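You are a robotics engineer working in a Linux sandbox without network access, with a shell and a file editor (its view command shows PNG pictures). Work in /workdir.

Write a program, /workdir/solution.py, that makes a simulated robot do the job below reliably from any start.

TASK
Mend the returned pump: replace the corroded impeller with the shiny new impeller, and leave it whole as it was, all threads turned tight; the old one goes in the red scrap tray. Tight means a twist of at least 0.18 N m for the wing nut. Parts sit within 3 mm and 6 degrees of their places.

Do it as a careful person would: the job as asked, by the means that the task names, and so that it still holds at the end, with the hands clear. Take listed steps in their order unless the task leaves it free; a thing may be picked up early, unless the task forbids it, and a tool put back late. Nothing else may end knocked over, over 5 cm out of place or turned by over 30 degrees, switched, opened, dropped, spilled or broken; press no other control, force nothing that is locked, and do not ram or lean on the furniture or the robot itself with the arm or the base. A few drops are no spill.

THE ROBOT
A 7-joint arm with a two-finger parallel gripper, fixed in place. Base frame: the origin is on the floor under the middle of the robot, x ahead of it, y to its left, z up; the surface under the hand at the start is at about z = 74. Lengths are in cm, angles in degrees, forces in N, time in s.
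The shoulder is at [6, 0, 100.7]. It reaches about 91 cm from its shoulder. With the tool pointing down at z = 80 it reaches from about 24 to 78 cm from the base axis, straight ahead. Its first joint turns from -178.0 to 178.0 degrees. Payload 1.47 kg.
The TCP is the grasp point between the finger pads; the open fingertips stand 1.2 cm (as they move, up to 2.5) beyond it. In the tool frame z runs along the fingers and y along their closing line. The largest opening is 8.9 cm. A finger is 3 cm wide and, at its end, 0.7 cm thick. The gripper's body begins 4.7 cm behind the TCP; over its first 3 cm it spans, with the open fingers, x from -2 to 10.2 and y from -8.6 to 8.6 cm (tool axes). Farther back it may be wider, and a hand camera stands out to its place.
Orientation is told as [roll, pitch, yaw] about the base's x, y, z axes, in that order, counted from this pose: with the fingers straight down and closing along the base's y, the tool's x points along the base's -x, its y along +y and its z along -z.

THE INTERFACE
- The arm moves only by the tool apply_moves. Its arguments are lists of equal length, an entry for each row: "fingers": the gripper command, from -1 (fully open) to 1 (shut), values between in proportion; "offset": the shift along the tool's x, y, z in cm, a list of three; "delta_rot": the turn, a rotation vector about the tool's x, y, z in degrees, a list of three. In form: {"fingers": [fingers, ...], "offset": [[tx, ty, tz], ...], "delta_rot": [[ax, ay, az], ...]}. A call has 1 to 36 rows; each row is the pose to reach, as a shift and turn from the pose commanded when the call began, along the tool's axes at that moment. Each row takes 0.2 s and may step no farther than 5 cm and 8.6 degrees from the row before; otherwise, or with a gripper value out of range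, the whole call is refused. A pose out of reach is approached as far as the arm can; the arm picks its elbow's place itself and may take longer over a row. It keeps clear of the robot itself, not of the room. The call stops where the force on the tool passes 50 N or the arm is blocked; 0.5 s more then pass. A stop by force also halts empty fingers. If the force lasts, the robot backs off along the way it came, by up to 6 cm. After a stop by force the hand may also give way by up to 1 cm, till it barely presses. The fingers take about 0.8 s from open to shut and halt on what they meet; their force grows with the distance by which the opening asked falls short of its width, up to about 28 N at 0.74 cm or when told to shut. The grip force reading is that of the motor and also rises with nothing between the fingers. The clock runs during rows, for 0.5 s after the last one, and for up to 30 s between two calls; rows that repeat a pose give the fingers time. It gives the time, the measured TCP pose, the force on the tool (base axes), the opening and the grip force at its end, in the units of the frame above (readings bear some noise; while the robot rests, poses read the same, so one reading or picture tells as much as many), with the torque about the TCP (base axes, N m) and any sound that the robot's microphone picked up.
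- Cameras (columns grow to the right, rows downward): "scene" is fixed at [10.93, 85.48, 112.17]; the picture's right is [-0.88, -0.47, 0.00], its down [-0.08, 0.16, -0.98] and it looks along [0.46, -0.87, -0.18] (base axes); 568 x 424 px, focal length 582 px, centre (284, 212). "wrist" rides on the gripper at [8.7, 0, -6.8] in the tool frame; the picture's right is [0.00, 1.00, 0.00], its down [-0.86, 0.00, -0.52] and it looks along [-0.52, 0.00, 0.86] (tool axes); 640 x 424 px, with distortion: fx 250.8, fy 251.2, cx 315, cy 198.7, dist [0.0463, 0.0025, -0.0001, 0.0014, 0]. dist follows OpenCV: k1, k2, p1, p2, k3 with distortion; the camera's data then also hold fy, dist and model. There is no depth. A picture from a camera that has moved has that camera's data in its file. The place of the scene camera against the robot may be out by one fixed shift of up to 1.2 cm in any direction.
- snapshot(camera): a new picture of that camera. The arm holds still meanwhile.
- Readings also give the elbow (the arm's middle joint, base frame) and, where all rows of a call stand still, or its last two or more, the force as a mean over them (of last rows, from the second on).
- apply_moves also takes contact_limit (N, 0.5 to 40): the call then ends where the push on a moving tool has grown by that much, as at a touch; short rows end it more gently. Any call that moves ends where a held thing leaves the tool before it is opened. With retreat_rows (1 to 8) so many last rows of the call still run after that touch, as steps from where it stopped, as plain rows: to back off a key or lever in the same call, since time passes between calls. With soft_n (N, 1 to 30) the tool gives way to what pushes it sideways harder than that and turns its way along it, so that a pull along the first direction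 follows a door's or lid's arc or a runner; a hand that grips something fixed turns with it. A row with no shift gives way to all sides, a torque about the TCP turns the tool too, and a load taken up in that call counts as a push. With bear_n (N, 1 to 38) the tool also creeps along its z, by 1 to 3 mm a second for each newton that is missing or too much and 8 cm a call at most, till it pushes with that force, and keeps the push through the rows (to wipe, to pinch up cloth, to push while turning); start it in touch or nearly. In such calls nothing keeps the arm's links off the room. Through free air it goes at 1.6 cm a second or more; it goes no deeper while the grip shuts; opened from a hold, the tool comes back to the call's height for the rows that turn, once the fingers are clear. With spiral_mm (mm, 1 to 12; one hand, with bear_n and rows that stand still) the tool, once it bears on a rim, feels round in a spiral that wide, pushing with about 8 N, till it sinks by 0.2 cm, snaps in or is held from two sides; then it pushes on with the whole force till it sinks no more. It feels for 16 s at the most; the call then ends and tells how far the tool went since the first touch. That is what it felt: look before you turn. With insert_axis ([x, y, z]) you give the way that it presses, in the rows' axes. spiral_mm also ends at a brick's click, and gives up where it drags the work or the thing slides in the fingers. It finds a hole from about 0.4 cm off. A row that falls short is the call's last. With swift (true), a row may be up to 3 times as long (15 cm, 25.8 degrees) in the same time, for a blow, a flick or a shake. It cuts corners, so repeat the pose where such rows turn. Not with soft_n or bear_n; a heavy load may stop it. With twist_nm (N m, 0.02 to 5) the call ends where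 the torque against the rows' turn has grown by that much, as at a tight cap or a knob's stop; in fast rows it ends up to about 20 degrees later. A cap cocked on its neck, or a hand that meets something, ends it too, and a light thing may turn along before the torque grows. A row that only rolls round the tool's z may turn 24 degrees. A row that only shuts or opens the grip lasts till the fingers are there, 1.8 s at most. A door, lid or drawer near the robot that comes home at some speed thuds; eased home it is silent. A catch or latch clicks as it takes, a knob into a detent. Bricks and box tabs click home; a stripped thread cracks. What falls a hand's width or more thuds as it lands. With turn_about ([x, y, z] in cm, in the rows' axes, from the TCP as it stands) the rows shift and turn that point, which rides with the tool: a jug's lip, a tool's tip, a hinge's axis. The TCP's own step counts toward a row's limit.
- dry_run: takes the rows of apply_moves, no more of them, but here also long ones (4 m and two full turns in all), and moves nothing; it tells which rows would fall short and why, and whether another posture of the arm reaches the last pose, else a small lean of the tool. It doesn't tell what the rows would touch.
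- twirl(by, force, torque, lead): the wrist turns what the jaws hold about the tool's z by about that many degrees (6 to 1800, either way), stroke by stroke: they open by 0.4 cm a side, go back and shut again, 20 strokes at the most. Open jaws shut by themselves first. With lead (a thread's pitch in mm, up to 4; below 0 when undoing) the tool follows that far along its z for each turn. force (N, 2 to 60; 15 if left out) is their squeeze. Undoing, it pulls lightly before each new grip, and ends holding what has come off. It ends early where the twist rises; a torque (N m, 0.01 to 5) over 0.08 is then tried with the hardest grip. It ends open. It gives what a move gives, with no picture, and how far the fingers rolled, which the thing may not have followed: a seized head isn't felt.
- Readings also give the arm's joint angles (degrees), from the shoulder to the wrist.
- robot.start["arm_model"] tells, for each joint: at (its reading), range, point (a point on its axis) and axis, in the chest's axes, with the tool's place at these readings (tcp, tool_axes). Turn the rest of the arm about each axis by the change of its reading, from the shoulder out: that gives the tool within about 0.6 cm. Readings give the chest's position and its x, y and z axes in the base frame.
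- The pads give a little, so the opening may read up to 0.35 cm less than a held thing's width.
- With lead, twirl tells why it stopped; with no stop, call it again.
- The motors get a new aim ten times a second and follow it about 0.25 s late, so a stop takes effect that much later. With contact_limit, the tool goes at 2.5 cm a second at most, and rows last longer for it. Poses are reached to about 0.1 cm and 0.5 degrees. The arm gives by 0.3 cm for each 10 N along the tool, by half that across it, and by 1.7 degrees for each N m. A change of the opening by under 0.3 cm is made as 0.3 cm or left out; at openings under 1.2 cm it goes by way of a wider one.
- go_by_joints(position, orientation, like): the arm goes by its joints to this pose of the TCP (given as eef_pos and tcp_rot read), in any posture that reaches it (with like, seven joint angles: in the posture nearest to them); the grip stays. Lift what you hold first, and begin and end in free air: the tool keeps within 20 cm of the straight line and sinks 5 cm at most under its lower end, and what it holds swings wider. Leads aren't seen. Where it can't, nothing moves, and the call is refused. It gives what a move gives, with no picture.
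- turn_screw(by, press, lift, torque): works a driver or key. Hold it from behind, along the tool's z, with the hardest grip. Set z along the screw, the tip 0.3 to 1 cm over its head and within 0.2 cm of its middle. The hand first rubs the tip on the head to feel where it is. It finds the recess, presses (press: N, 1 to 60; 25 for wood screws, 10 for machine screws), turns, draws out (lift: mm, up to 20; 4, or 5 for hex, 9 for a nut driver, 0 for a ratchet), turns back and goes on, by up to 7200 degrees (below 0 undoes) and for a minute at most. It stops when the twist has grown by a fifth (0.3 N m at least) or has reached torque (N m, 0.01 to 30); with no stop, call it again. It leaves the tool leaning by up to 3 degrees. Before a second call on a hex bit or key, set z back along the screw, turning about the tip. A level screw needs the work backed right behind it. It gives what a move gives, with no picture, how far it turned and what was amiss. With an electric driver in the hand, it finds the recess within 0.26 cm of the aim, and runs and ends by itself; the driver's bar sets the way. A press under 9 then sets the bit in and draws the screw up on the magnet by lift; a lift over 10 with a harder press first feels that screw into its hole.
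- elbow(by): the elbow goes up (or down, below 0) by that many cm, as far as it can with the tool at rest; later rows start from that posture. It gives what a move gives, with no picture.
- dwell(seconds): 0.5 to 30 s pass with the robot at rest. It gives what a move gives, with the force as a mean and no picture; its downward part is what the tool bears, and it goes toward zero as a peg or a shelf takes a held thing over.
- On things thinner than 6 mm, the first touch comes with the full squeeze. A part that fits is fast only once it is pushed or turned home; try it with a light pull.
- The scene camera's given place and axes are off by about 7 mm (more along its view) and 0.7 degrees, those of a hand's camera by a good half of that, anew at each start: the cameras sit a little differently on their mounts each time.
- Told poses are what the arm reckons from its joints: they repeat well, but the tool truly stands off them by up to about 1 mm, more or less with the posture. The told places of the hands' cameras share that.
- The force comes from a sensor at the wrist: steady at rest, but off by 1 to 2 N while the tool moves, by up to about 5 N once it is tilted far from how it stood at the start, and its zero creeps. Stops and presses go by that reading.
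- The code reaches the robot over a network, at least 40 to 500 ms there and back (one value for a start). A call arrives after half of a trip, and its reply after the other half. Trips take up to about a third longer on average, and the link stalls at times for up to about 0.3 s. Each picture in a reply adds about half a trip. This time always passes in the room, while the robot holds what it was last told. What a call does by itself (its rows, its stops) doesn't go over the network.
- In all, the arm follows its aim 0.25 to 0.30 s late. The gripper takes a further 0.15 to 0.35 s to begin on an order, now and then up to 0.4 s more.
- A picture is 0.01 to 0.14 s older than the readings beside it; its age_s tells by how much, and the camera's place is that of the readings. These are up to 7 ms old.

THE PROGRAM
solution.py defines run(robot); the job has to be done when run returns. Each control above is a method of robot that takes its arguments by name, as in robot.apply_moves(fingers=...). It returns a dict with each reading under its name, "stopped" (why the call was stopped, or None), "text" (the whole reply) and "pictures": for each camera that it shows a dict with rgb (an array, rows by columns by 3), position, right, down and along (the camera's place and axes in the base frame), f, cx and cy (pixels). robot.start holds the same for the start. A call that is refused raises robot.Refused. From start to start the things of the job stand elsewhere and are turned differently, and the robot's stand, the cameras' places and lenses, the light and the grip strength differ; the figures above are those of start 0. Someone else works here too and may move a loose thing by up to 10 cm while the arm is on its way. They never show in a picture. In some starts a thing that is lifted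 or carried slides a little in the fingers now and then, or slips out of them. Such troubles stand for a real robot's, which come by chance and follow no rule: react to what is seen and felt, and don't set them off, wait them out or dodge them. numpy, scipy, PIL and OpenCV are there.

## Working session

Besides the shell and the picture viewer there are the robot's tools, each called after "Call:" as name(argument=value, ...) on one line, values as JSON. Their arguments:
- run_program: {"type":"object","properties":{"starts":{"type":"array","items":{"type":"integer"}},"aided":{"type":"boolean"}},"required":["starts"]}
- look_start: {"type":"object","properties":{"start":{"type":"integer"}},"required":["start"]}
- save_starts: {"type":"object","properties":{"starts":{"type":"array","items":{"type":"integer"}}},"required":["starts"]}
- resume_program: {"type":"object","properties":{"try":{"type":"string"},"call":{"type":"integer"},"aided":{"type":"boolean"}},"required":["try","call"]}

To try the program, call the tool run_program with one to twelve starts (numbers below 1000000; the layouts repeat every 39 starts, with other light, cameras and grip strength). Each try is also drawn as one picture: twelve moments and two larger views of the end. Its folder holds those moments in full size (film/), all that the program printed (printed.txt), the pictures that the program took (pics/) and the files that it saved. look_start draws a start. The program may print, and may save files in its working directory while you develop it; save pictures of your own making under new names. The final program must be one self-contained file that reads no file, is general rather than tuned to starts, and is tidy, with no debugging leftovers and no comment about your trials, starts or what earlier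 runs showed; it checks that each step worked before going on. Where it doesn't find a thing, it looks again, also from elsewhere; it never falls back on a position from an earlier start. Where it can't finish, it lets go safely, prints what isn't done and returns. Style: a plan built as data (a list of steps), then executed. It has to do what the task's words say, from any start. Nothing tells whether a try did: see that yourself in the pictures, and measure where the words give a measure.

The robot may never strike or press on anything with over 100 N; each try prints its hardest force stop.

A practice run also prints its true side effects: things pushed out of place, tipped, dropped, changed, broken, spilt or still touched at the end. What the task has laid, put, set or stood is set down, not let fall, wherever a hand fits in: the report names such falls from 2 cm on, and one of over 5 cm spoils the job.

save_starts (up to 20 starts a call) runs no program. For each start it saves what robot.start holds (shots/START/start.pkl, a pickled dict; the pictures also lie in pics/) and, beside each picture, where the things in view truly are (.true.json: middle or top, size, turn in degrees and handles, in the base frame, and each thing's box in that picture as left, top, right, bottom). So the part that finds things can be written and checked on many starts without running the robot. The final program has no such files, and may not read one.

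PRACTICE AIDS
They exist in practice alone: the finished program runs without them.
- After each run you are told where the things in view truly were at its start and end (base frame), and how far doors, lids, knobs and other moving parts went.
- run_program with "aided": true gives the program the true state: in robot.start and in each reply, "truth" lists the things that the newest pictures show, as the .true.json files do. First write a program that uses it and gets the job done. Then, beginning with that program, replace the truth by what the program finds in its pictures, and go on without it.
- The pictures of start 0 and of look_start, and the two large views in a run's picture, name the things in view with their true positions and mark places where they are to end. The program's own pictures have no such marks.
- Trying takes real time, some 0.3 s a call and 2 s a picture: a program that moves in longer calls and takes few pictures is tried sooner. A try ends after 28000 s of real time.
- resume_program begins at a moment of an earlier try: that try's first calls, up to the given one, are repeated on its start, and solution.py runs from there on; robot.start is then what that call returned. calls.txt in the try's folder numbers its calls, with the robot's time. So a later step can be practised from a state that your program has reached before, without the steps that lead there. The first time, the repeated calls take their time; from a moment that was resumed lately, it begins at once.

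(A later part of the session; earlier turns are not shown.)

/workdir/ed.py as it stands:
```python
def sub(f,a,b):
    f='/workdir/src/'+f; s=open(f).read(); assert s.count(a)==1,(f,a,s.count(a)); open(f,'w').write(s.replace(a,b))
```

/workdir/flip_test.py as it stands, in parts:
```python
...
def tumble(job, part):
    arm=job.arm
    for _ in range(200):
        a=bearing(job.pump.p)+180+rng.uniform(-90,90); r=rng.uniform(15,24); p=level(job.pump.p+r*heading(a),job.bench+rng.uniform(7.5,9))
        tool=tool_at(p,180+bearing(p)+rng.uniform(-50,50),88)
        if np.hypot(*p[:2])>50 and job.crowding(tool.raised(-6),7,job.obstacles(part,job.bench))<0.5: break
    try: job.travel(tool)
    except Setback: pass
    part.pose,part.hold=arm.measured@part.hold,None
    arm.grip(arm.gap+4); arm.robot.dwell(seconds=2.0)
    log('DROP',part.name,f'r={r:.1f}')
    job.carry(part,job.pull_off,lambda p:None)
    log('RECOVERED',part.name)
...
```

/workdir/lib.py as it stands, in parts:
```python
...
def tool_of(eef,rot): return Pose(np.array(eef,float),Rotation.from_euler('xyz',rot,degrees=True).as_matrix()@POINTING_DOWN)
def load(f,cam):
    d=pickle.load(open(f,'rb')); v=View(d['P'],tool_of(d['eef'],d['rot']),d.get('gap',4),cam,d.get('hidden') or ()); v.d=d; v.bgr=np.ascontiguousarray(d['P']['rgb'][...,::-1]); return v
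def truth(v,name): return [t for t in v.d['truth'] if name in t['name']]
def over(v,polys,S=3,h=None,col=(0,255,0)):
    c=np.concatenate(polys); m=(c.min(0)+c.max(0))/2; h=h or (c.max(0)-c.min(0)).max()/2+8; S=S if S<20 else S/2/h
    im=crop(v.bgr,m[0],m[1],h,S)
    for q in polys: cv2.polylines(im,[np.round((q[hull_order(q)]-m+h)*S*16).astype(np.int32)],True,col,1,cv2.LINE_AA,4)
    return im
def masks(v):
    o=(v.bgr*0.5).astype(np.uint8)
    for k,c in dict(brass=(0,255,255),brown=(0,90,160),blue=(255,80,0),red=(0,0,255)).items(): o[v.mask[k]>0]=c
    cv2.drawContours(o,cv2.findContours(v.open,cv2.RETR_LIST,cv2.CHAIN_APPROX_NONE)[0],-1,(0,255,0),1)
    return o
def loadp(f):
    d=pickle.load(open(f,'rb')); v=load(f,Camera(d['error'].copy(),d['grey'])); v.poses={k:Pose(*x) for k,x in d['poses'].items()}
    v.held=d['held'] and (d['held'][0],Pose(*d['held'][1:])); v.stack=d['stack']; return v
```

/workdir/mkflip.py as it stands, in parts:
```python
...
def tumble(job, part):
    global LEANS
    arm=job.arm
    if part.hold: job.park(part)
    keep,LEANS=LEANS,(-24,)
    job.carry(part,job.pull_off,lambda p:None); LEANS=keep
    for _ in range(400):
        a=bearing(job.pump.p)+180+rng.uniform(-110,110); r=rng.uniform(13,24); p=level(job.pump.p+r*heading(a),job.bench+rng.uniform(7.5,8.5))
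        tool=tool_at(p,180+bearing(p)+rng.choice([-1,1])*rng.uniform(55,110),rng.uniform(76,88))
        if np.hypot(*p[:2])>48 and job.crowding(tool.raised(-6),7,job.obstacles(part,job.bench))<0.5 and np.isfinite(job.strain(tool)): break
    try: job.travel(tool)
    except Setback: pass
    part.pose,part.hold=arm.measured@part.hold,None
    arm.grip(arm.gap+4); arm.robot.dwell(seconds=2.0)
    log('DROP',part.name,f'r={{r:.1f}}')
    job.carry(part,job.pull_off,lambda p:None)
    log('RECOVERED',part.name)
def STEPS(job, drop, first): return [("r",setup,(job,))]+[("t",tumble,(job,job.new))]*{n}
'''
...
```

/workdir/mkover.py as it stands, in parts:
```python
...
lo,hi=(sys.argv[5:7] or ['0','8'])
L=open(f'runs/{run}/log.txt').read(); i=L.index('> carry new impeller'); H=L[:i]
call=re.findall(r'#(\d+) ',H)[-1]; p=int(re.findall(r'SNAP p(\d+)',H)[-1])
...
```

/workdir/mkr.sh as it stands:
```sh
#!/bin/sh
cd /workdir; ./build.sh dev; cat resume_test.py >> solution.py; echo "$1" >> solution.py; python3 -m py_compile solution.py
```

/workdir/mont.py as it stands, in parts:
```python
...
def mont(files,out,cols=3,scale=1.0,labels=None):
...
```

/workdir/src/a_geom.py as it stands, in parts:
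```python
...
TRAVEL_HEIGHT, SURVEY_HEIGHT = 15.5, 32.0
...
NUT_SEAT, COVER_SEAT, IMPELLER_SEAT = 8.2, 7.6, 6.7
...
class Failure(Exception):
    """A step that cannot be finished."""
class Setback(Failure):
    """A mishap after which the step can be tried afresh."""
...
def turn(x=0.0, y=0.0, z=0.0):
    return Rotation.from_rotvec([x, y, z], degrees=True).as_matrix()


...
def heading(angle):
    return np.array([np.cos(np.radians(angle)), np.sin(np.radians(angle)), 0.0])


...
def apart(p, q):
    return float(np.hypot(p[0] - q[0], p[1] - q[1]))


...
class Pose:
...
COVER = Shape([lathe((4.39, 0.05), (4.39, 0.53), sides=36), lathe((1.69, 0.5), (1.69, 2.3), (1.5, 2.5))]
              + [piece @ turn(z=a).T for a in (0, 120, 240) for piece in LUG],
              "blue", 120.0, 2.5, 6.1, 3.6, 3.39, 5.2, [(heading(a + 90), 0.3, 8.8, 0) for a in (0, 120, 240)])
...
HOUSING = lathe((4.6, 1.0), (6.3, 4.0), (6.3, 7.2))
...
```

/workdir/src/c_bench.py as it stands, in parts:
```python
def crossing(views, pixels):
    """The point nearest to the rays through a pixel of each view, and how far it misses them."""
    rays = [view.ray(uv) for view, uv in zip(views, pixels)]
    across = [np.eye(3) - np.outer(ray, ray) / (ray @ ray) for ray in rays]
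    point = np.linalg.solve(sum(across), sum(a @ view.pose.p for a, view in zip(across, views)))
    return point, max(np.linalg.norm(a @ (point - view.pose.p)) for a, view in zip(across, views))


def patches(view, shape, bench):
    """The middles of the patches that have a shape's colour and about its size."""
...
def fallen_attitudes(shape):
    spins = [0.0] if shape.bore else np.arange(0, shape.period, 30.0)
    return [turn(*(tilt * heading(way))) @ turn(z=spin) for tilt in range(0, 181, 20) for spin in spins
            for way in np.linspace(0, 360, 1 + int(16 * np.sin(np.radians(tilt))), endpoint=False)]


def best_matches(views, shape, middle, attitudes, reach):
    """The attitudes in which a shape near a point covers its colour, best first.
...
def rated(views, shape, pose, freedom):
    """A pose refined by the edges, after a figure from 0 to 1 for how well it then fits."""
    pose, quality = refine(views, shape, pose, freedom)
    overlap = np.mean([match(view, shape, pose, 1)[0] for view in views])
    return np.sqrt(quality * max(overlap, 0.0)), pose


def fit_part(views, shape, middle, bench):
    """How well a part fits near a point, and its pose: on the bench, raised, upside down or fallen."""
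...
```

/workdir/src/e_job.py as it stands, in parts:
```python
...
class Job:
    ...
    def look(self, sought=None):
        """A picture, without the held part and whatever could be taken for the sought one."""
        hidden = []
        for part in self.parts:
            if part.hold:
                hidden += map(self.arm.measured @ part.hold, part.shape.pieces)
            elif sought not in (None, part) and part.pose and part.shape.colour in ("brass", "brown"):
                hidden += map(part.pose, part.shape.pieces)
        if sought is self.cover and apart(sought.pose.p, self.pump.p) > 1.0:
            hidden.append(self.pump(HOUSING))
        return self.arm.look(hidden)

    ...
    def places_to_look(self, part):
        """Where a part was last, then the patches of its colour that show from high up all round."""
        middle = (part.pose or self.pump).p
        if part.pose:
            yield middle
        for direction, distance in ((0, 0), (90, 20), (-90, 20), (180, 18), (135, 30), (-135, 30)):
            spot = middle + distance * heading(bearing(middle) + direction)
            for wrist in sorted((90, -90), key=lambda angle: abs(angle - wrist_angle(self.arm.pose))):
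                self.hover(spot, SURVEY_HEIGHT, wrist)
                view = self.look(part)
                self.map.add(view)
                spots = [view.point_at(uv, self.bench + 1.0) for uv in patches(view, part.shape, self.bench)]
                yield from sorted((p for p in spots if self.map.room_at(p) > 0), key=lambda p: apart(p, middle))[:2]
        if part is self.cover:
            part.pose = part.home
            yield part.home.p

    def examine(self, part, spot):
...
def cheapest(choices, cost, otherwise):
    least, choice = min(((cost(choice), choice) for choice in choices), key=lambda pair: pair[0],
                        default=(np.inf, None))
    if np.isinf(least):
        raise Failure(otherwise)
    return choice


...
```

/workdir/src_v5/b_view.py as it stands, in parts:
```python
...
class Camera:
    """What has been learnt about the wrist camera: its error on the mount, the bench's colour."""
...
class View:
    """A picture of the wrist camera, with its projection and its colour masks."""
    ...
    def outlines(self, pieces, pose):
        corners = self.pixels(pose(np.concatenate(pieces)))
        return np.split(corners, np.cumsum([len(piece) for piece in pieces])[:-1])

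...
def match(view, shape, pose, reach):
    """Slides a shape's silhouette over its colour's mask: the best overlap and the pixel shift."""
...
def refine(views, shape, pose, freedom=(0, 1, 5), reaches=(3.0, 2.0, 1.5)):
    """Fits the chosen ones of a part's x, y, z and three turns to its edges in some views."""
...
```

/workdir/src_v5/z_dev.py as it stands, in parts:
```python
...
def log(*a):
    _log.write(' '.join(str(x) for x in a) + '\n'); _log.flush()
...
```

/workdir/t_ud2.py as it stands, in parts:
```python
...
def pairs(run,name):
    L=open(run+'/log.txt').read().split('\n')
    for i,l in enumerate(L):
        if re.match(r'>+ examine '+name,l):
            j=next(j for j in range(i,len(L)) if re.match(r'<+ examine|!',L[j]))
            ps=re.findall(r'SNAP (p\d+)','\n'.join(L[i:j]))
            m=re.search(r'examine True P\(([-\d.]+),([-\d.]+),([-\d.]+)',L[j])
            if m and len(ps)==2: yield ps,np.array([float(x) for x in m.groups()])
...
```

Call:
resume_program(try="026_start72", call=339, aided=true)

```text
start 72: the program ran to its end; ended at 1361 s after 387 calls; force stops 0; side effects: rw impeller is still touched; picture: runs/033_start72/film.png
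truly, at the start (base frame, cm): shiny new impeller middle [53.3, -15.3, 75.1], turned 155.0 degrees; impeller cover middle [61.1, -5.0, 82.8], turned -90.0 degrees; wing nut middle [64.7, -9.6, 83.1], turned -90.0 degrees; wing nut middle [64.7, -0.4, 83.1], turned -90.0 degrees; wing nut middle [56.7, -5.0, 83.1], turned -90.0 degrees; scrap top [63.0, -29.0, 74.4], turned -87.0 degrees
truly, at the end (base frame, cm): shiny new impeller middle [68.6, 10.1, 76.6], turned 170.0 degrees; impeller cover middle [41.8, -6.8, 75.3], turned -100.0 degrees; wing nut middle [58.7, 12.1, 74.9], turned 105.0 degrees; wing nut middle [66.5, 13.4, 74.9], turned 20.0 degrees; wing nut middle [51.2, 8.6, 74.9], turned 105.0 degrees; corroded impeller middle [62.2, -28.6, 75.5], turned -145.0 degrees; scrap top [63.0, -29.0, 74.4], turned -87.0 degrees; leaflet middle [85.5, -25.4, 87.3], turned -92.0 degrees; red scrap tray middle [63.0, -29.0, 76.0], turned -87.0 degrees
The pump is mended.
```

```bash
cd /workdir && python3 dd.py 033 22
```

```text
033_start72
   D0 new impeller r=19.3 -> r=10.9 z=1.7 tilt=12 p003 fit0.92/z0.6/t12 fit0.92/z0.6/t12 G(t5,w2.2) park fit0.97/z-0.1/t0 G(t0,w2.2) OK
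   D1 new impeller r=23.7 -> r=15.5 z=1.1 tilt=0 p016 fit0.97/z-0.1/t0 fit0.97/z-0.1/t0 G(t0,w2.2) OK
   D2 new impeller r=19.9 -> r=12.5 z=1.1 tilt=0 p025 fit0.97/z-0.1/t0 fit0.97/z-0.1/t0 G(t0,w2.2) OK
   D3 new impeller r=23.5 -> r=9.2 z=1.3 tilt=168 p034 exF fit0.86/z2.4/t11 G(t0,w5.9) park fit0.94/z2.1/t0 fit0.94/z2.1/t0 G(t146,w5.9) park fit0.96/z-0.1/t0 fit0.96/z-0.1/t0 G(t0,w2.2) OK
   D4 new impeller r=20.3 -> r=10.6 z=1.1 tilt=180 p056 exF fit0.89/z2.1/t0 G(t146,w5.9) park fit0.98/z-0.1/t0 fit0.97/z-0.1/t0 G(t0,w2.2) OK
   D5 new impeller r=22.3 -> r=16.4 z=1.1 tilt=0 p072 fit0.96/z-0.1/t0 fit0.98/z-0.1/t0 G(t0,w2.2) OK
```

```bash
cd /workdir && sed -e 's/job,job.new))/job,job.cover))/' -e 's/rng.uniform(7.5,8.5)/rng.uniform(9.0,10.5)/' -e 's/rng.uniform(13,24)/rng.uniform(20,27)/' mkflip.py > mkflipc.py && python3 mkflipc.py 026_start72 3 5
```

```text
1582 solution.py
resume 026_start72 call 339
```

Call:
resume_program(try="026_start72", call=339, aided=true)

```text
start 72: the program ran to its end; ended at 1131 s after 256 calls; force stops 0; side effects: rw cover is still touched; picture: runs/034_start72/film.png
truly, at the start (base frame, cm): shiny new impeller middle [53.3, -15.3, 75.1], turned 155.0 degrees; impeller cover middle [61.1, -5.0, 82.8], turned -90.0 degrees; wing nut middle [64.7, -9.6, 83.1], turned -90.0 degrees; wing nut middle [64.7, -0.4, 83.1], turned -90.0 degrees; wing nut middle [56.7, -5.0, 83.1], turned -90.0 degrees; scrap top [63.0, -29.0, 74.4], turned -87.0 degrees
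truly, at the end (base frame, cm): shiny new impeller middle [53.8, -15.3, 75.1], turned 156.0 degrees; impeller cover middle [63.7, 14.7, 76.7], turned 156.0 degrees; wing nut middle [63.5, 8.6, 74.9], turned -148.0 degrees; wing nut middle [68.1, 11.7, 74.9], turned 63.0 degrees; wing nut middle [47.9, 6.3, 74.6], turned 110.0 degrees; corroded impeller middle [63.2, -28.7, 75.5], turned -150.0 degrees; scrap top [65.2, -29.4, 74.4], turned -94.0 degrees; red scrap tray middle [65.2, -29.4, 76.0], turned -94.0 degrees; leaflet middle [85.5, -25.4, 87.3], turned -92.0 degrees
The pump is mended.
```

```bash
cd /workdir && python3 dd.py 034 26
```

```text
034_start72
   D0 cover r=23.9 -> r=11.8 z=1.9 tilt=6 p003 fit0.86/z0.7/t0 fit0.90/z0.7/t0 G(t0,w3.4) OK
   D1 cover r=25.5 -> r=19.5 z=1.7 tilt=5 p012 fit0.83/z0.3/t0 G(t0,w3.4) OK
   D2 cover r=20.4 -> r=24.9 z=1.3 tilt=180 p019 fit0.90/z2.4/t0 fit0.95/z2.4/t0 G(t146,w8.8) park fit0.95/z-0.1/t0 fit0.95/z-0.1/t0 G(t0,w3.4) OK
   D3 cover r=23.8 -> r=17.8 z=1.9 tilt=9 p034 fit0.68/z-0.1/t0 fit0.73/z0.2/t0 G(t0,w3.4) OK
   D4 cover r=25.0 -> r=19.7 z=1.3 tilt=0 p043 fit0.94/z-0.1/t0 fit0.95/z-0.1/t0 G(t0,w3.4) OK
```

```bash
cd /workdir && sed -i -e 's/rng.uniform(9.0,10.5)/rng.uniform(7.8,8.6)/' mkflipc.py && python3 mkflipc.py 026_start72 5 6
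```

```text
1582 solution.py
resume 026_start72 call 339
```

Call:
resume_program(try="026_start72", call=339, aided=true)

```text
start 72: the program ran to its end; ended at 926 s after 163 calls; force stops 0; side effects: rw scrap was pushed out of place; picture: runs/035_start72/film.png
truly, at the start (base frame, cm): shiny new impeller middle [53.3, -15.3, 75.1], turned 155.0 degrees; impeller cover middle [61.1, -5.0, 82.8], turned -90.0 degrees; wing nut middle [64.7, -9.6, 83.1], turned -90.0 degrees; wing nut middle [64.7, -0.4, 83.1], turned -90.0 degrees; wing nut middle [56.7, -5.0, 83.1], turned -90.0 degrees; scrap top [63.0, -29.0, 74.4], turned -87.0 degrees
truly, at the end (base frame, cm): shiny new impeller middle [53.3, -15.3, 75.1], turned 155.0 degrees; impeller cover middle [58.8, -24.5, 76.9], turned -46.0 degrees; wing nut middle [58.7, 12.1, 74.9], turned 105.0 degrees; wing nut middle [51.2, 8.6, 74.9], turned 105.0 degrees; corroded impeller middle [66.6, -29.9, 75.5], turned -154.0 degrees; scrap top [69.0, -31.1, 74.4], turned -98.0 degrees; red scrap tray middle [69.0, -31.1, 76.0], turned -98.0 degrees; leaflet middle [85.6, -25.4, 87.3], turned -92.0 degrees
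Stopped at 't': the cover cannot be reached.
Not done: t; t; t; t.
```

```bash
cd /workdir && python3 dd.py 035 26
```

```text
035_start72
   D0 cover r=25.7 -> r=25.5 z=3.0 tilt=28 p003 fit0.90/z2.1/t31 fit0.90/z2.1/t30 G(t26,w3.4) park fit0.95/z-0.1/t0 G(t0,w3.4) OK
   D1 cover r=23.1 -> r=15.7 z=1.3 tilt=0 p016 fit0.95/z-0.1/t0 fit0.94/z-0.1/t0 G(t0,w3.4) OK
   D2 cover r=23.5 -> r=19.8 z=2.9 tilt=27 p025 fit0.85/z2.6/t29 fit0.71/z2.4/t149 !p Failure('the cover cannot be reached')#162
```

```bash
cd /workdir && cat mont.py crop.py | head -30; grep -n -E "DROP|SNAP|fit_part \[|examine" runs/032_start72/log.txt | sed -n '/DROP/,$p' | tail -60 | cut -c1-110 | sed -E "s/\('(shiny|wing|red sc|scrap|corrod)[^)]*\)//g" | head -50
```

```text
import cv2,numpy as np,sys
def mont(files,out,cols=3,scale=1.0,labels=None):
    ims=[cv2.imread(f) if isinstance(f,str) else f for f in files]
    ims=[cv2.resize(i,None,fx=scale,fy=scale,interpolation=cv2.INTER_AREA if scale<1 else cv2.INTER_CUBIC) for i in ims]
    h=max(i.shape[0] for i in ims);w=max(i.shape[1] for i in ims)
    rows=(len(ims)+cols-1)//cols
    M=np.zeros((rows*h,cols*w,3),np.uint8)
    for k,i in enumerate(ims):
        r,c=divmod(k,cols);M[r*h:r*h+i.shape[0],c*w:c*w+i.shape[1]]=i
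        cv2.putText(M,str(labels[k] if labels else k),(c*w+4,r*h+16),0,0.55,(0,255,255),2)
    cv2.imwrite(out,M)
if __name__=='__main__':
    mont(sys.argv[4:],sys.argv[1],int(sys.argv[2]),float(sys.argv[3]))
import cv2,sys,numpy as np
from mont import mont
def crop(f,cx,cy,h,S):
    im=cv2.imread(f) if isinstance(f,str) else f
    return cv2.warpAffine(im,np.array([[S,0,-(cx-h)*S],[0,S,-(cy-h)*S]],float),(int(2*h*S),int(2*h*S)),flags=cv2.INTER_CUBIC)
54:    #27 SNAP p005  ('impell', [61.2, -5.0, 82.9], -61.0, 0) ('wing
69:DROP cover r=4.7
72:>>> examine cover [66.03 -2.39 85.84]
74:    #38 SNAP p006  ('impell', [82.5, 15.1, 75.3], -79.0, 0) ('wing
76:    #40 SNAP p007  ('impell', [82.5, 15.1, 75.3], -79.0, 0) ('wing
77:<<< examine False P(66.03,-2.39,85.84 y-3.9 t0.2)
79:    #42 SNAP p008  ('impell', [82.5, 15.1, 75.3], -79.0, 0) ('wing
80:>>> examine cover [83.39 12.24 74.92]
82:    #44 SNAP p009  ('impell', [82.5, 15.1, 75.3], -79.0, 0) ('wing
84:    #46 SNAP p010  ('impell', [82.5, 15.1, 75.3], -79.0, 0) ('wing
86:<<<< fit_part [0.97,P(83.49,15.27,73.92 y71.4 t0.0)]
87:<<< examine True P(83.49,15.27,73.92 y-48.6 t0.0)
96:    #51 SNAP p011  ('impell', [82.5, 15.1, 75.3], -79.0, 0) ('wing
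114:DROP cover r=3.8
117:>>> examine cover [63.71 -1.3  85.21]
119:    #65 SNAP p012  ('impell', [64.5, 0.5, 81.9], -140.0, 38) ('wi
121:    #67 SNAP p013  ('impell', [64.5, 0.5, 81.9], -140.0, 38) ('wi
133:<<<< fit_part [0.44,P(64.76,0.33,78.63 y82.2 t120.0)]
134:<<< examine False P(63.71,-1.30,85.21 y-76.5 t24.0)
136:    #69 SNAP p014  ('impell', [64.5, 0.5, 81.9], -140.0, 38) ('wi
137:>>> examine cover [66.14  0.21 74.92]
139:    #71 SNAP p015  ('impell', [64.5, 0.5, 81.9], -140.0, 38) ('wi
141:    #73 SNAP p016  ('impell', [64.5, 0.5, 81.9], -140.0, 38) ('wi
153:<<<< fit_part [0.47,P(65.23,0.03,78.41 y108.3 t121.1)]
154:<<< examine False P(63.71,-1.30,85.21 y-76.5 t24.0)
156:    #75 SNAP p017  ('impell', [64.5, 0.5, 81.9], -140.0, 38) ('wi
157:>>> examine cover [66.34  3.73 74.92]
159:    #77 SNAP p018  ('impell', [64.5, 0.5, 81.9], -140.0, 38) ('wi
161:    #79 SNAP p019  ('impell', [64.5, 0.5, 81.9], -140.0, 38) ('wi
173:<<<< fit_part [0.51,P(64.99,0.18,78.66 y83.6 t121.9)]
174:<<< examine False P(63.71,-1.30,85.21 y-76.5 t24.0)
175:>>> examine cover [101.8  -10.85  74.92]
177:    #81 SNAP p020  ('impell', [64.5, 0.5, 81.9], -140.0, 38) ('wi
179:    #83 SNAP p021  ('impell', [64.5, 0.5, 81.9], -140.0, 38) ('wi
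180:<<< examine False P(63.71,-1.30,85.21 y-76.5 t24.0)
182:    #85 SNAP p022  ('impell', [64.5, 0.5, 81.9], -140.0, 38) ('wi
183:>>> examine cover [62.34  2.14 74.92]
185:    #87 SNAP p023  ('impell', [64.5, 0.5, 81.9], -140.0, 38) ('wi
187:    #89 SNAP p024  ('impell', [64.5, 0.5, 81.9], -140.0, 38) ('wi
199:<<<< fit_part [0.47,P(64.97,0.41,78.51 y88.8 t98.7)]
200:<<< examine False P(63.71,-1.30,85.21 y-76.5 t24.0)
202:    #91 SNAP p025  ('impell', [64.5, 0.5, 81.9], -140.0, 38) ('wi
204:    #93 SNAP p026  ('impell', [64.5, 0.5, 81.9], -140.0, 38) ('wi
207:    #96 SNAP p027  ('impell', [64.5, 0.5, 81.9], -140.0, 38) ('wi
209:    #98 SNAP p028  ('impell', [64.5, 0.5, 81.9], -140.0, 38) ('wi
211:    #100 SNAP p029  ('impell', [64.5, 0.5, 81.9], -140.0, 38) ('w
212:>>> examine cover [68.41  0.12 74.92]
214:    #102 SNAP p030  ('impell', [64.5, 0.5, 81.9], -140.0, 38) ('w
217:    #105 SNAP p031  ('impell', [64.5, 0.5, 81.9], -140.0, 38) ('w
229:<<<< fit_part [0.40,P(65.44,-0.02,78.75 y3.6 t119.4)]
```

```bash
cd /workdir && cat > t8.py <<'E'
from lib import *
ims=[]
for f in ('032_start72/p012','032_start72/p013'):
    v=loadp(f'runs/{f}.pkl'); ims+= [v.bgr,masks(v)]
mont(ims,'v/a.png',2,0.8)
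E
python3 t8.py
```

```text
(no output)
```

View /workdir/v/a.png

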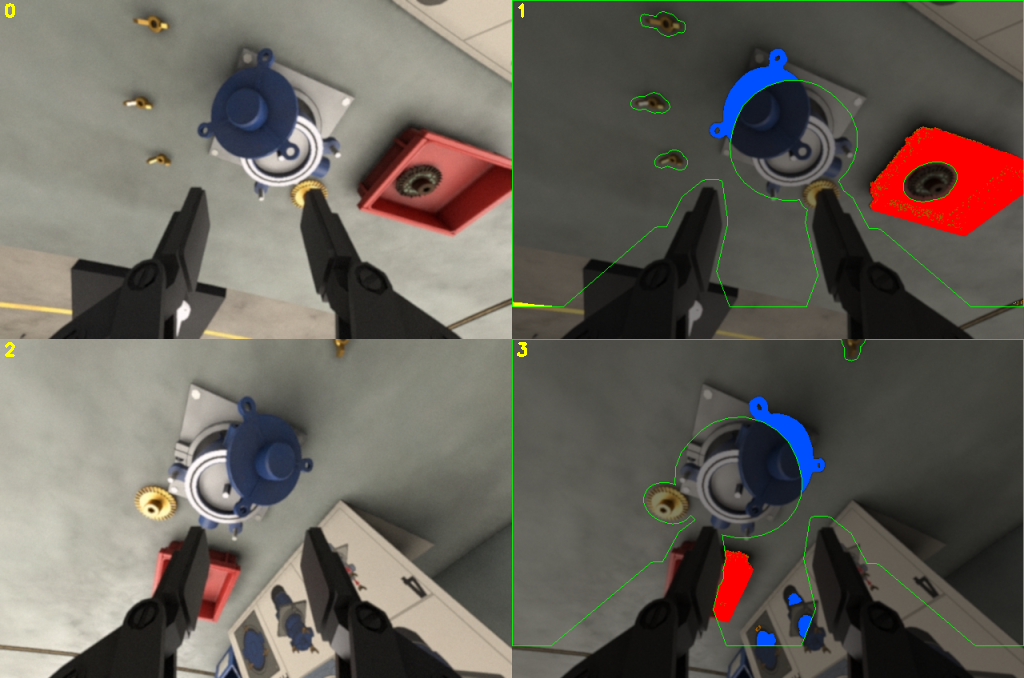

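```bash
cd /workdir && tail -42 runs/032_start72/log.txt | grep -E "SNAP|fit_part \[|examine" | cut -c1-90; cat > t8.py <<'E'
from lib import *
import re
def loadh(f,hide):
    d=pickle.load(open(f,'rb')); h=list(d['hidden'] or ())
    if h and h[-1].shape==HOUSING.shape and not hide: h=h[:-1]
    v=View(d['P'],tool_of(d['eef'],d['rot']),d['gap'],Camera(d['error'].copy(),d['grey']),h); v.d=d; v.bgr=np.ascontiguousarray(d['P']['rgb'][...,::-1]); return v
def ex(views,spot,bench,shape=COVER):
    cr=[crossing(views,pair) for pair in product(*(patches(v,shape,bench) for v in views))]
    ms=[p for p,miss in cr if miss<0.3*shape.radius and -shape.radius<p[2]-bench<TRAVEL_HEIGHT]
    out=[]
    for m in sorted(ms,key=lambda p:apart(p,spot))[:1]:
        fit,pose=fit_part(views,shape,m,bench); out.append((round(fit,2),pose(shape.middle),round(pose.tilt)))
    return out
if __name__=='__main__':
  for run in sys.argv[1:]:
    L=open(f'runs/{run}/log.txt').read().split('\n')
    for i,l in enumerate(L):
        if re.match(r'>+ examine cover',l):
            sn=[re.search(r'SNAP (p\d+)',x).group(1) for x in L[i:i+14] if 'SNAP' in x][:2]
            fs=[f'runs/{run}/{s}.pkl' for s in sn]
            v=loadh(fs[0],True); T=truth(v,'impeller cover')
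            if not T: continue
            T=T[0]; r=apart(T['centre'],v.d['pump'][0])
            if r>15 and T.get('tilt',0)<3: continue
            print(run,sn[0],'truth',T['centre'],T.get('tilt'),f'r={r:.1f}',*[ex([loadh(f,h) for f in fs],T['centre'],v.d['bench']) for h in (True,False)],flush=True)
E
python3 t8.py 032_start72 034_start72 035_start72 2>&1 | sed 's/array//g; s/np.float64//g'; ls runs | grep -E "^03"
```

```text
<<<< fit_part [0.40,P(65.44,-0.02,78.75 y3.6 t119.4)]
<<< examine False P(63.71,-1.30,85.21 y-76.5 t24.0)
    #107 SNAP p032 ('shiny ', [53.3, -15.3, 75.1], 155.0, 0) ('impell', [64.5, 0.5, 81.9],
    #109 SNAP p033 ('shiny ', [53.3, -15.3, 75.1], 155.0, 0) ('impell', [64.5, 0.5, 81.9],
    #112 SNAP p034 ('shiny ', [53.3, -15.3, 75.1], 155.0, 0) ('impell', [64.5, 0.5, 81.9],
    #114 SNAP p035 ('shiny ', [53.3, -15.3, 75.1], 155.0, 0) ('impell', [64.5, 0.5, 81.9],
>>> examine cover [62.13 -4.99 81.52]
    #116 SNAP p036 ('shiny ', [53.3, -15.3, 75.1], 155.0, 0) ('impell', [64.5, 0.5, 81.9],
    #118 SNAP p037 ('shiny ', [53.3, -15.3, 75.1], 155.0, 0) ('impell', [64.5, 0.5, 81.9],
<<<< fit_part [0.41,P(64.65,-0.72,80.95 y6.3 t39.0)]
<<< examine False P(62.13,-4.99,81.52 y59.9 t0.0)
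032_start72 p003 truth [61.2, -5.0, 82.9] 0 r=0.9 [((0.89), ([62.12, -4.59, 82.83]), 0)] [((0.89), ([62.12, -4.59, 82.83]), 0)]
032_start72 p012 truth [64.5, 0.5, 81.9] 38 r=6.0 [((0.44), ([65.22,  1.31, 78.01]), 120)] [((0.58), ([65.24, -0.11, 81.89]), 38)]
032_start72 p015 truth [64.5, 0.5, 81.9] 38 r=6.0 [((0.47), ([65.64,  1.01, 77.77]), 121)] [((0.62), ([64.42, -1.05, 80.3 ]), 0)]
032_start72 p018 truth [64.5, 0.5, 81.9] 38 r=6.0 [((0.51), ([65.44,  1.14, 78.  ]), 122)] [((0.58), ([64.46, -1.13, 80.1 ]), 0)]
032_start72 p020 truth [64.5, 0.5, 81.9] 38 r=6.0 [((0.19), ([ 91.64, -13.98,  88.17]), 20)] [((0.5), ([65.5 , -0.02, 82.2 ]), 40)]
032_start72 p023 truth [64.5, 0.5, 81.9] 38 r=6.0 [((0.47), ([65.45,  1.55, 78.32]), 99)] [((0.57), ([65.27, -0.16, 81.9 ]), 37)]
032_start72 p030 truth [64.5, 0.5, 81.9] 38 r=6.0 [((0.4), ([66.27,  0.68, 78.14]), 119)] [((0.67), ([65.24, -0.05, 81.88]), 38)]
032_start72 p036 truth [64.5, 0.5, 81.9] 38 r=6.0 [((0.41), ([65.22, -0.18, 81.92]), 39)] [((0.41), ([65.22, -0.18, 81.92]), 39)]
034_start72 p003 truth [54.2, 3.8, 75.9] 6 r=11.8 [((0.86), ([55.06,  4.08, 75.9 ]), 0)] [((0.86), ([55.06,  4.04, 75.92]), 0)]
034_start72 p005 truth [54.2, 3.8, 75.9] 6 r=11.8 [((0.9), ([55.05,  4.14, 75.93]), 0)] [((0.9), ([55.05,  4.14, 75.93]), 0)]
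034_start72 p012 truth [54.4, -22.9, 75.7] 5 r=19.5 [((0.83), ([ 54.61, -21.93,  75.58]), 0)] [((0.83), ([ 54.61, -21.93,  75.58]), 0)]
034_start72 p019 truth [41.8, -19.4, 75.3] 180 r=24.9 [((0.9), ([ 42.67, -19.72,  75.17]), 180)] [((0.9), ([ 42.67, -19.72,  75.17]), 180)]
034_start72 p021 truth [41.8, -19.4, 75.3] 180 r=24.9 [((0.95), ([ 42.7 , -19.73,  75.17]), 180)] [((0.95), ([ 42.7 , -19.73,  75.17]), 180)]
034_start72 p034 truth [63.0, 12.8, 75.9] 9 r=17.8 [((0.68), ([62.78, 12.04, 75.17]), 0)] [((0.68), ([62.78, 12.04, 75.17]), 0)]
034_start72 p036 truth [63.0, 12.8, 75.9] 9 r=17.8 [((0.73), ([62.58, 12.02, 75.4 ]), 0)] [((0.73), ([62.58, 12.02, 75.4 ]), 0)]
035_start72 p003 truth [55.6, -29.6, 77.0] 28 r=25.5 [((0.9), ([ 55.94, -28.86,  77.16]), 31)] [((0.9), ([ 55.94, -28.86,  77.16]), 31)]
035_start72 p005 truth [55.6, -29.6, 77.0] 28 r=25.5 [((0.9), ([ 55.98, -28.84,  77.16]), 30)] [((0.9), ([ 55.98, -28.84,  77.16]), 30)]
035_start72 p025 truth [58.8, -24.5, 76.9] 27 r=19.8 [((0.85), ([ 60.23, -24.08,  75.5 ]), 151)] [((0.85), ([ 60.23, -24.08,  75.5 ]), 151)]
035_start72 p027 truth [58.8, -24.5, 76.9] 27 r=19.8 [((0.71), ([ 60.42, -24.02,  75.29]), 149)] [((0.71), ([ 60.42, -24.02,  75.29]), 149)]
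030_start72
031_start72
032_start72
033_start72
034_start72
035_start72
```

```bash
cd /workdir && cat > t9.py <<'E'
from t8 import *
ims=[]
for a in (12,15,36):
    vs=[loadh(f'runs/032_start72/p{a+k:03d}.pkl',False) for k in (0,1)]
    bench=vs[0].d['bench']; m=np.array([65.24,-0.11,81.89])
    best=None
    for _,R,px in best_matches(vs,COVER,m,[R for R in fallen_attitudes(COVER) if R[2,2]>0.3],2.4)[:8]:
        f,p=rated(vs,COVER,Pose(crossing(vs,px)[0]-R@COVER.middle,R),range(6))
        f2,p2=rated(vs,COVER,p,range(6)); f3,p3=rated(vs,COVER,p2,range(6))
        print(a,round(f,2),round(p.tilt),round(f2,2),round(p2.tilt),round(f3,2),round(p3.tilt),end=' | ')
        if best is None or f3>best[0]: best=(f3,p3)
    p=best[1]; print('\n',refine(vs,COVER,p,range(6))[1],[match(v,COVER,p,1)[0] for v in vs],p(COVER.middle))
    for v in vs:
        ims.append(over(v,v.outlines(COVER.pieces,p),300)); v.bgr=masks(v); ims.append(over(v,v.outlines(COVER.pieces,p),300))
mont(ims,'v/a.png',4,0.9)
E
python3 t9.py
```

```text
12 0.65 38 0.65 38 0.66 38 | 12 0.37 60 0.39 59 0.38 60 | 12 0.44 58 0.44 58 0.5 52 | 12 0.62 38 0.61 38 0.61 38 | 12 0.51 39 0.52 39 0.53 39 | 12 0.38 61 0.38 61 0.39 61 | 12 0.38 58 0.44 57 0.43 57 | 12 0.41 61 0.4 61 0.39 61 | 
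 0.4900497512437811 [0.8790245652198792, 0.8725537657737732] [65.23 -0.08 81.89]
15 0.4 38 0.42 37 0.41 38 | 15 0.69 38 0.69 38 0.68 38 | 15 0.42 41 0.49 40 0.5 40 | 15 0.43 40 0.47 43 0.47 44 | 15 0.53 55 0.55 56 0.53 55 | 15 0.36 39 0.36 38 0.38 36 | 15 0.51 22 0.54 22 0.54 23 | 15 0.27 39 0.29 38 0.3 38 | 
 0.5284974093264249 [0.8753072619438171, 0.8718311190605164] [65.23 -0.09 81.88]
36 0.49 38 0.67 38 0.66 38 | 36 0.5 40 0.55 40 0.55 40 | 36 0.45 38 0.49 39 0.5 39 | 36 0.64 37 0.65 38 0.65 37 | 36 0.59 37 0.63 37 0.63 37 | 36 0.42 60 0.42 60 0.42 60 | 36 0.64 37 0.63 37 0.63 37 | 36 0.39 38 0.42 37 0.41 37 | 
 0.5012987012987012 [0.8680915236473083, 0.8799231052398682] [65.26 -0.1  81.94]
```

View /workdir/v/a.png

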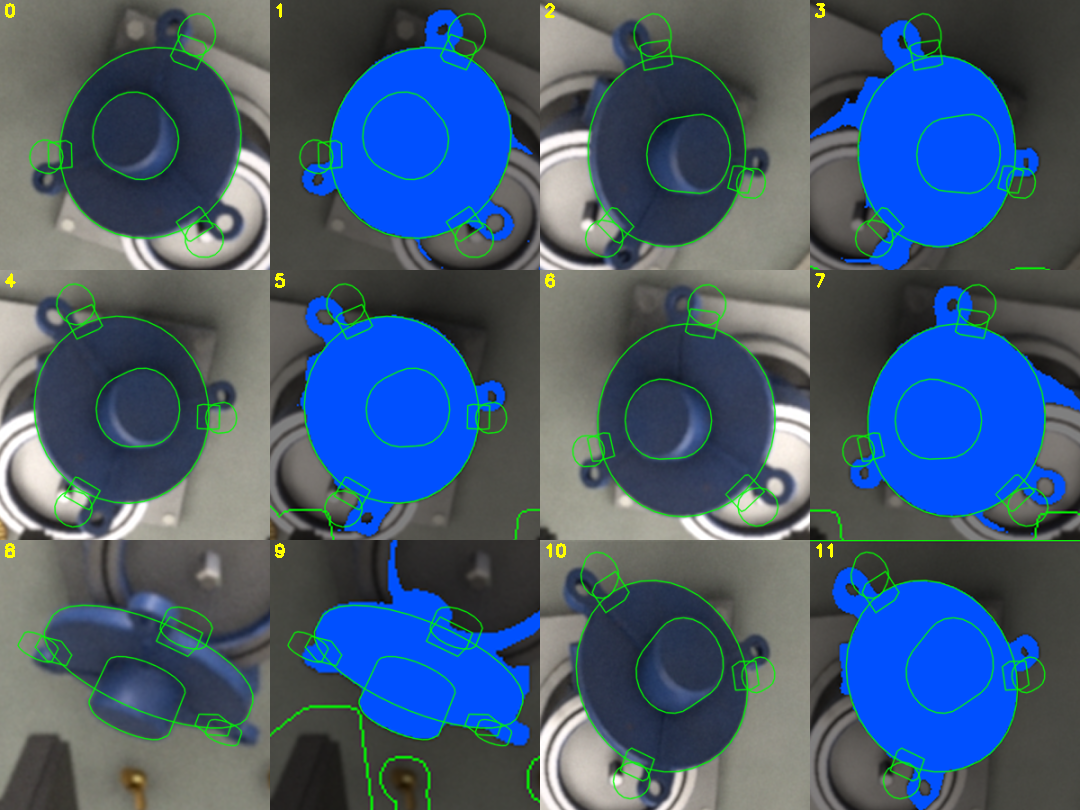

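```bash
cd /workdir && cp -r src src_v6 && cat ed.py && python3 - <<'E'
from ed import sub
sub('src/c_bench.py','''    spins = [0.0] if shape.bore else np.arange(0, shape.period, 30.0)
    return [turn(*(tilt * heading(way))) @ turn(z=spin) for tilt in range(0, 181, 20) for spin in spins
''','''    tilts, step = (range(10, 61, 10), 10.0) if shape is COVER else (range(0, 181, 20), 30.0)
    spins = [0.0] if shape.bore else np.arange(0, shape.period, step)
    return [turn(*(tilt * heading(way))) @ turn(z=spin) for tilt in tilts for spin in spins
''')
sub('src/e_job.py','''        if sought is self.cover and apart(sought.pose.p, self.pump.p) > 1.0:
''','''        if sought is self.cover and sought.pose.p[2] < self.bench + COVER_SEAT / 2:
''')
sub('src/e_job.py','''        if part is self.cover:
            part.pose = part.home
            yield part.home.p
''','')
sub('src/e_job.py','''    if np.isinf(least):
        raise Failure(otherwise)''','''    if np.isinf(least):
        raise Setback(otherwise)''')
E
time python3 t8.py 032_start72 034_start72 035_start72 2>&1 | sed 's/array//g; s/np.float64//g; s/_start72//; s/  */ /g'
```

```text
def sub(f,a,b):
    f='/workdir/src/'+f; s=open(f).read(); assert s.count(a)==1,(f,a,s.count(a)); open(f,'w').write(s.replace(a,b))
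032 p003 truth [61.2, -5.0, 82.9] 0 r=0.9 [((0.89), ([62.12, -4.59, 82.83]), 0)] [((0.89), ([62.12, -4.59, 82.83]), 0)]
032 p012 truth [64.5, 0.5, 81.9] 38 r=6.0 [((0.44), ([65.22, 1.31, 78.01]), 120)] [((0.58), ([65.24, -0.11, 81.89]), 38)]
032 p015 truth [64.5, 0.5, 81.9] 38 r=6.0 [((0.47), ([65.64, 1.01, 77.77]), 121)] [((0.62), ([64.42, -1.05, 80.3 ]), 0)]
032 p018 truth [64.5, 0.5, 81.9] 38 r=6.0 [((0.51), ([65.44, 1.14, 78. ]), 122)] [((0.58), ([64.46, -1.13, 80.1 ]), 0)]
032 p020 truth [64.5, 0.5, 81.9] 38 r=6.0 [((0.19), ([ 91.64, -13.98, 88.17]), 20)] [((0.5), ([65.5 , -0.02, 82.2 ]), 40)]
032 p023 truth [64.5, 0.5, 81.9] 38 r=6.0 [((0.47), ([65.45, 1.55, 78.32]), 99)] [((0.57), ([65.27, -0.16, 81.9 ]), 37)]
032 p030 truth [64.5, 0.5, 81.9] 38 r=6.0 [((0.4), ([66.27, 0.68, 78.14]), 119)] [((0.67), ([65.24, -0.05, 81.88]), 38)]
032 p036 truth [64.5, 0.5, 81.9] 38 r=6.0 [((0.41), ([65.22, -0.18, 81.92]), 39)] [((0.41), ([65.22, -0.18, 81.92]), 39)]
034 p003 truth [54.2, 3.8, 75.9] 6 r=11.8 [((0.86), ([55.06, 4.08, 75.9 ]), 0)] [((0.86), ([55.06, 4.04, 75.92]), 0)]
034 p005 truth [54.2, 3.8, 75.9] 6 r=11.8 [((0.9), ([55.05, 4.14, 75.93]), 0)] [((0.9), ([55.05, 4.14, 75.93]), 0)]
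034 p012 truth [54.4, -22.9, 75.7] 5 r=19.5 [((0.83), ([ 54.61, -21.93, 75.58]), 0)] [((0.83), ([ 54.61, -21.93, 75.58]), 0)]
034 p019 truth [41.8, -19.4, 75.3] 180 r=24.9 [((0.9), ([ 42.67, -19.72, 75.17]), 180)] [((0.9), ([ 42.67, -19.72, 75.17]), 180)]
034 p021 truth [41.8, -19.4, 75.3] 180 r=24.9 [((0.95), ([ 42.7 , -19.73, 75.17]), 180)] [((0.95), ([ 42.7 , -19.73, 75.17]), 180)]
034 p034 truth [63.0, 12.8, 75.9] 9 r=17.8 [((0.68), ([62.78, 12.04, 75.17]), 0)] [((0.68), ([62.78, 12.04, 75.17]), 0)]
034 p036 truth [63.0, 12.8, 75.9] 9 r=17.8 [((0.73), ([62.58, 12.02, 75.4 ]), 0)] [((0.73), ([62.58, 12.02, 75.4 ]), 0)]
035 p003 truth [55.6, -29.6, 77.0] 28 r=25.5 [((0.9), ([ 55.94, -28.86, 77.16]), 31)] [((0.9), ([ 55.94, -28.86, 77.16]), 31)]
035 p005 truth [55.6, -29.6, 77.0] 28 r=25.5 [((0.9), ([ 55.98, -28.84, 77.16]), 30)] [((0.9), ([ 55.98, -28.84, 77.16]), 30)]
035 p025 truth [58.8, -24.5, 76.9] 27 r=19.8 [((0.85), ([ 60.23, -24.08, 75.5 ]), 151)] [((0.85), ([ 60.23, -24.08, 75.5 ]), 151)]
035 p027 truth [58.8, -24.5, 76.9] 27 r=19.8 [((0.71), ([ 60.42, -24.02, 75.29]), 149)] [((0.71), ([ 60.42, -24.02, 75.29]), 149)]Traceback (most recent call last):
  File "<stdin>", line 2, in <module>
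  File "/workdir/ed.py", line 2, in sub
    f='/workdir/src/'+f; s=open(f).read(); assert s.count(a)==1,(f,a,s.count(a)); open(f,'w').write(s.replace(a,b))
                           ~~~~^^^
FileNotFoundError: [Errno 2] No such file or directory: '/workdir/src/src/c_bench.py'

real	1m36.140s
user	1m36.282s
sys	0m0.224s
```

```bash
cd /workdir && python3 - <<'E'
from ed import sub
sub('c_bench.py','''    spins = [0.0] if shape.bore else np.arange(0, shape.period, 30.0)
    return [turn(*(tilt * heading(way))) @ turn(z=spin) for tilt in range(0, 181, 20) for spin in spins
''','''    tilts, step = (range(10, 61, 10), 10.0) if shape is COVER else (range(0, 181, 20), 30.0)
    spins = [0.0] if shape.bore else np.arange(0, shape.period, step)
    return [turn(*(tilt * heading(way))) @ turn(z=spin) for tilt in tilts for spin in spins
''')
sub('e_job.py','''        if sought is self.cover and apart(sought.pose.p, self.pump.p) > 1.0:
''','''        if sought is self.cover and sought.pose.p[2] < self.bench + COVER_SEAT / 2:
''')
sub('e_job.py','''        if part is self.cover:
            part.pose = part.home
            yield part.home.p
''','')
sub('e_job.py','''    if np.isinf(least):
        raise Failure(otherwise)''','''    if np.isinf(least):
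        raise Setback(otherwise)''')
E
sed -i 's/for h in (True,False)\]/for h in (False,)]/' t8.py
time python3 t8.py 032_start72 034_start72 035_start72 2>&1 | sed 's/array//g; s/np.float64//g; s/_start72//; s/  */ /g; s/[][()]//g'
```

```text
032 p003 truth 61.2, -5.0, 82.9 0 r=0.9 0.89, 62.12, -4.59, 82.83, 0
032 p012 truth 64.5, 0.5, 81.9 38 r=6.0 0.89, 65.23, -0.09, 81.89, 38
032 p015 truth 64.5, 0.5, 81.9 38 r=6.0 0.63, 64.59, -0.97, 80.47, 10
032 p018 truth 64.5, 0.5, 81.9 38 r=6.0 0.88, 65.21, -0.11, 81.87, 38
032 p020 truth 64.5, 0.5, 81.9 38 r=6.0 0.9, 65.27, -0.08, 81.94, 38
032 p023 truth 64.5, 0.5, 81.9 38 r=6.0 0.89, 65.25, -0.14, 81.89, 38
032 p030 truth 64.5, 0.5, 81.9 38 r=6.0 0.87, 65.22, -0.04, 81.91, 38
032 p036 truth 64.5, 0.5, 81.9 38 r=6.0 0.68, 65.27, -0.12, 81.94, 38
034 p003 truth 54.2, 3.8, 75.9 6 r=11.8 0.86, 55.06, 4.04, 75.92, 0
034 p005 truth 54.2, 3.8, 75.9 6 r=11.8 0.9, 55.05, 4.14, 75.93, 0
034 p012 truth 54.4, -22.9, 75.7 5 r=19.5 0.83,  54.61, -21.93, 75.58, 0
034 p019 truth 41.8, -19.4, 75.3 180 r=24.9 0.9,  42.67, -19.72, 75.17, 180
034 p021 truth 41.8, -19.4, 75.3 180 r=24.9 0.95,  42.7 , -19.73, 75.17, 180
034 p034 truth 63.0, 12.8, 75.9 9 r=17.8 0.9, 62.49, 12.23, 75.92, 10
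034 p036 truth 63.0, 12.8, 75.9 9 r=17.8 0.91, 62.51, 12.26, 75.95, 11
035 p003 truth 55.6, -29.6, 77.0 28 r=25.5 0.9,  55.94, -28.86, 77.16, 31
035 p005 truth 55.6, -29.6, 77.0 28 r=25.5 0.9,  55.98, -28.84, 77.16, 30
035 p025 truth 58.8, -24.5, 76.9 27 r=19.8 0.91,  59.37, -23.89, 77.1 , 28
035 p027 truth 58.8, -24.5, 76.9 27 r=19.8 0.9,  59.41, -23.9 , 77.1 , 28
real	1m13.318s
user	1m13.394s
sys	0m0.104s
```

```bash
cd /workdir && head -c 0 /dev/null; grep -n "SEED=" runs/032_start72/*.py 2>/dev/null | head -2; python3 mkover.py 026_start72 11 cover 8 1 5
```

```text
1619:SEED=3
1580 solution.py
resume 026_start72 call 339
```

Call:
resume_program(try="026_start72", call=339, aided=true)

```text
start 72: the program ran to its end; ended at 1073 s after 232 calls; force stops 0; side effects: rw cover is still touched; picture: runs/036_start72/film.png
truly, at the start (base frame, cm): shiny new impeller middle [53.3, -15.3, 75.1], turned 155.0 degrees; impeller cover middle [61.1, -5.0, 82.8], turned -90.0 degrees; wing nut middle [64.7, -9.6, 83.1], turned -90.0 degrees; wing nut middle [64.7, -0.4, 83.1], turned -90.0 degrees; wing nut middle [56.7, -5.0, 83.1], turned -90.0 degrees; scrap top [63.0, -29.0, 74.4], turned -87.0 degrees
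truly, at the end (base frame, cm): shiny new impeller middle [51.5, -16.1, 75.1], turned 146.0 degrees; impeller cover middle [43.5, -6.8, 76.8], turned 120.0 degrees; wing nut middle [58.5, 12.8, 74.9], turned 110.0 degrees; wing nut middle [51.2, 8.6, 74.9], turned 105.0 degrees; corroded impeller middle [62.2, -28.8, 75.5], turned -145.0 degrees; scrap top [63.1, -29.4, 74.4], turned -86.0 degrees; red scrap tray middle [63.1, -29.4, 76.0], turned -86.0 degrees
The pump is mended.
```

```bash
cd /workdir && python3 dd.py 036 26
```

```text
036_start72
   D0 cover r=1.5 -> r=0.9 z=8.9 tilt=0 p003 fit0.86/z7.6/t0 OK
   D1 cover r=1.1 -> r=0.6 z=8.9 tilt=0 p005 fit0.88/z7.6/t0 OK
   D2 cover r=1.3 -> r=0.3 z=8.9 tilt=0 p007 fit0.89/z7.5/t0 G(t0,w3.4) OK
   D3 cover r=3.5 -> r=10.6 z=2.2 tilt=15 p010 fit0.83/z1.1/t16 fit0.91/z1.0/t15 G(t9,w3.4) park fit0.95/z-0.1/t0 G(t0,w3.4) OK
   D4 cover r=3.7 -> r=11.9 z=1.7 tilt=5 p019 fit0.83/z0.5/t8 fit0.85/z0.2/t0 G(t0,w3.4) OK
   D5 cover r=4.2 -> r=11.1 z=1.8 tilt=5 p024 fit0.90/z0.5/t6 fit0.87/z0.5/t0 G(t0,w3.4) OK
   D6 cover r=4.3 -> r=4.7 z=10.1 tilt=16 p029 fit0.89/z8.7/t16 G(t16,w3.4) park fit0.95/z-0.1/t0 G(t0,w3.4) OK
   D7 cover r=1.8 -> r=2.2 z=9.6 tilt=17 p036 fit0.88/z8.4/t17 G(t14,w3.4) park fit0.94/z-0.1/t0 G(t0,w3.4) OK
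```

```bash
cd /workdir && grep -o "r=rng.uniform([0-9.,]*); p=level(job.pump.p+r\*heading(rng.uniform(0,360" runs/032_start72/*.py; python3 mkover.py 026_start72 3 cover 6 $(grep -o "r=rng.uniform([0-9.,]*); p=level(job.pump.p+r\*heading(rng.uniform(0,360" runs/032_start72/*.py | sed -E 's/r=rng.uniform\(([0-9.]*),([0-9.]*)\).*/\1 \2/')
```

```text
r=rng.uniform(0,8); p=level(job.pump.p+r*heading(rng.uniform(0,360
1580 solution.py
resume 026_start72 call 339
```

Call:
resume_program(try="026_start72", call=339, aided=true)

```text
start 72: the program ran to its end; ended at 1187 s after 272 calls; force stops 0; side effects: none; picture: runs/037_start72/film.png
truly, at the start (base frame, cm): shiny new impeller middle [53.3, -15.3, 75.1], turned 155.0 degrees; impeller cover middle [61.1, -5.0, 82.8], turned -90.0 degrees; wing nut middle [64.7, -9.6, 83.1], turned -90.0 degrees; wing nut middle [64.7, -0.4, 83.1], turned -90.0 degrees; wing nut middle [56.7, -5.0, 83.1], turned -90.0 degrees; scrap top [63.0, -29.0, 74.4], turned -87.0 degrees
truly, at the end (base frame, cm): shiny new impeller middle [53.3, -15.3, 75.1], turned 155.0 degrees; impeller cover middle [56.7, -9.9, 78.8], turned -83.0 degrees; wing nut middle [58.7, 12.1, 74.9], turned 105.0 degrees; wing nut middle [67.7, 11.6, 74.9], turned 105.0 degrees; wing nut middle [51.2, 8.6, 74.9], turned 105.0 degrees; corroded impeller middle [62.2, -28.6, 75.5], turned -145.0 degrees; scrap top [63.0, -29.0, 74.4], turned -87.0 degrees; red scrap tray middle [63.0, -29.0, 76.0], turned -87.0 degrees; leaflet middle [85.5, -25.4, 87.3], turned -92.0 degrees
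Stopped at 't': the cover cannot be reached.
Not done: t; t.
```

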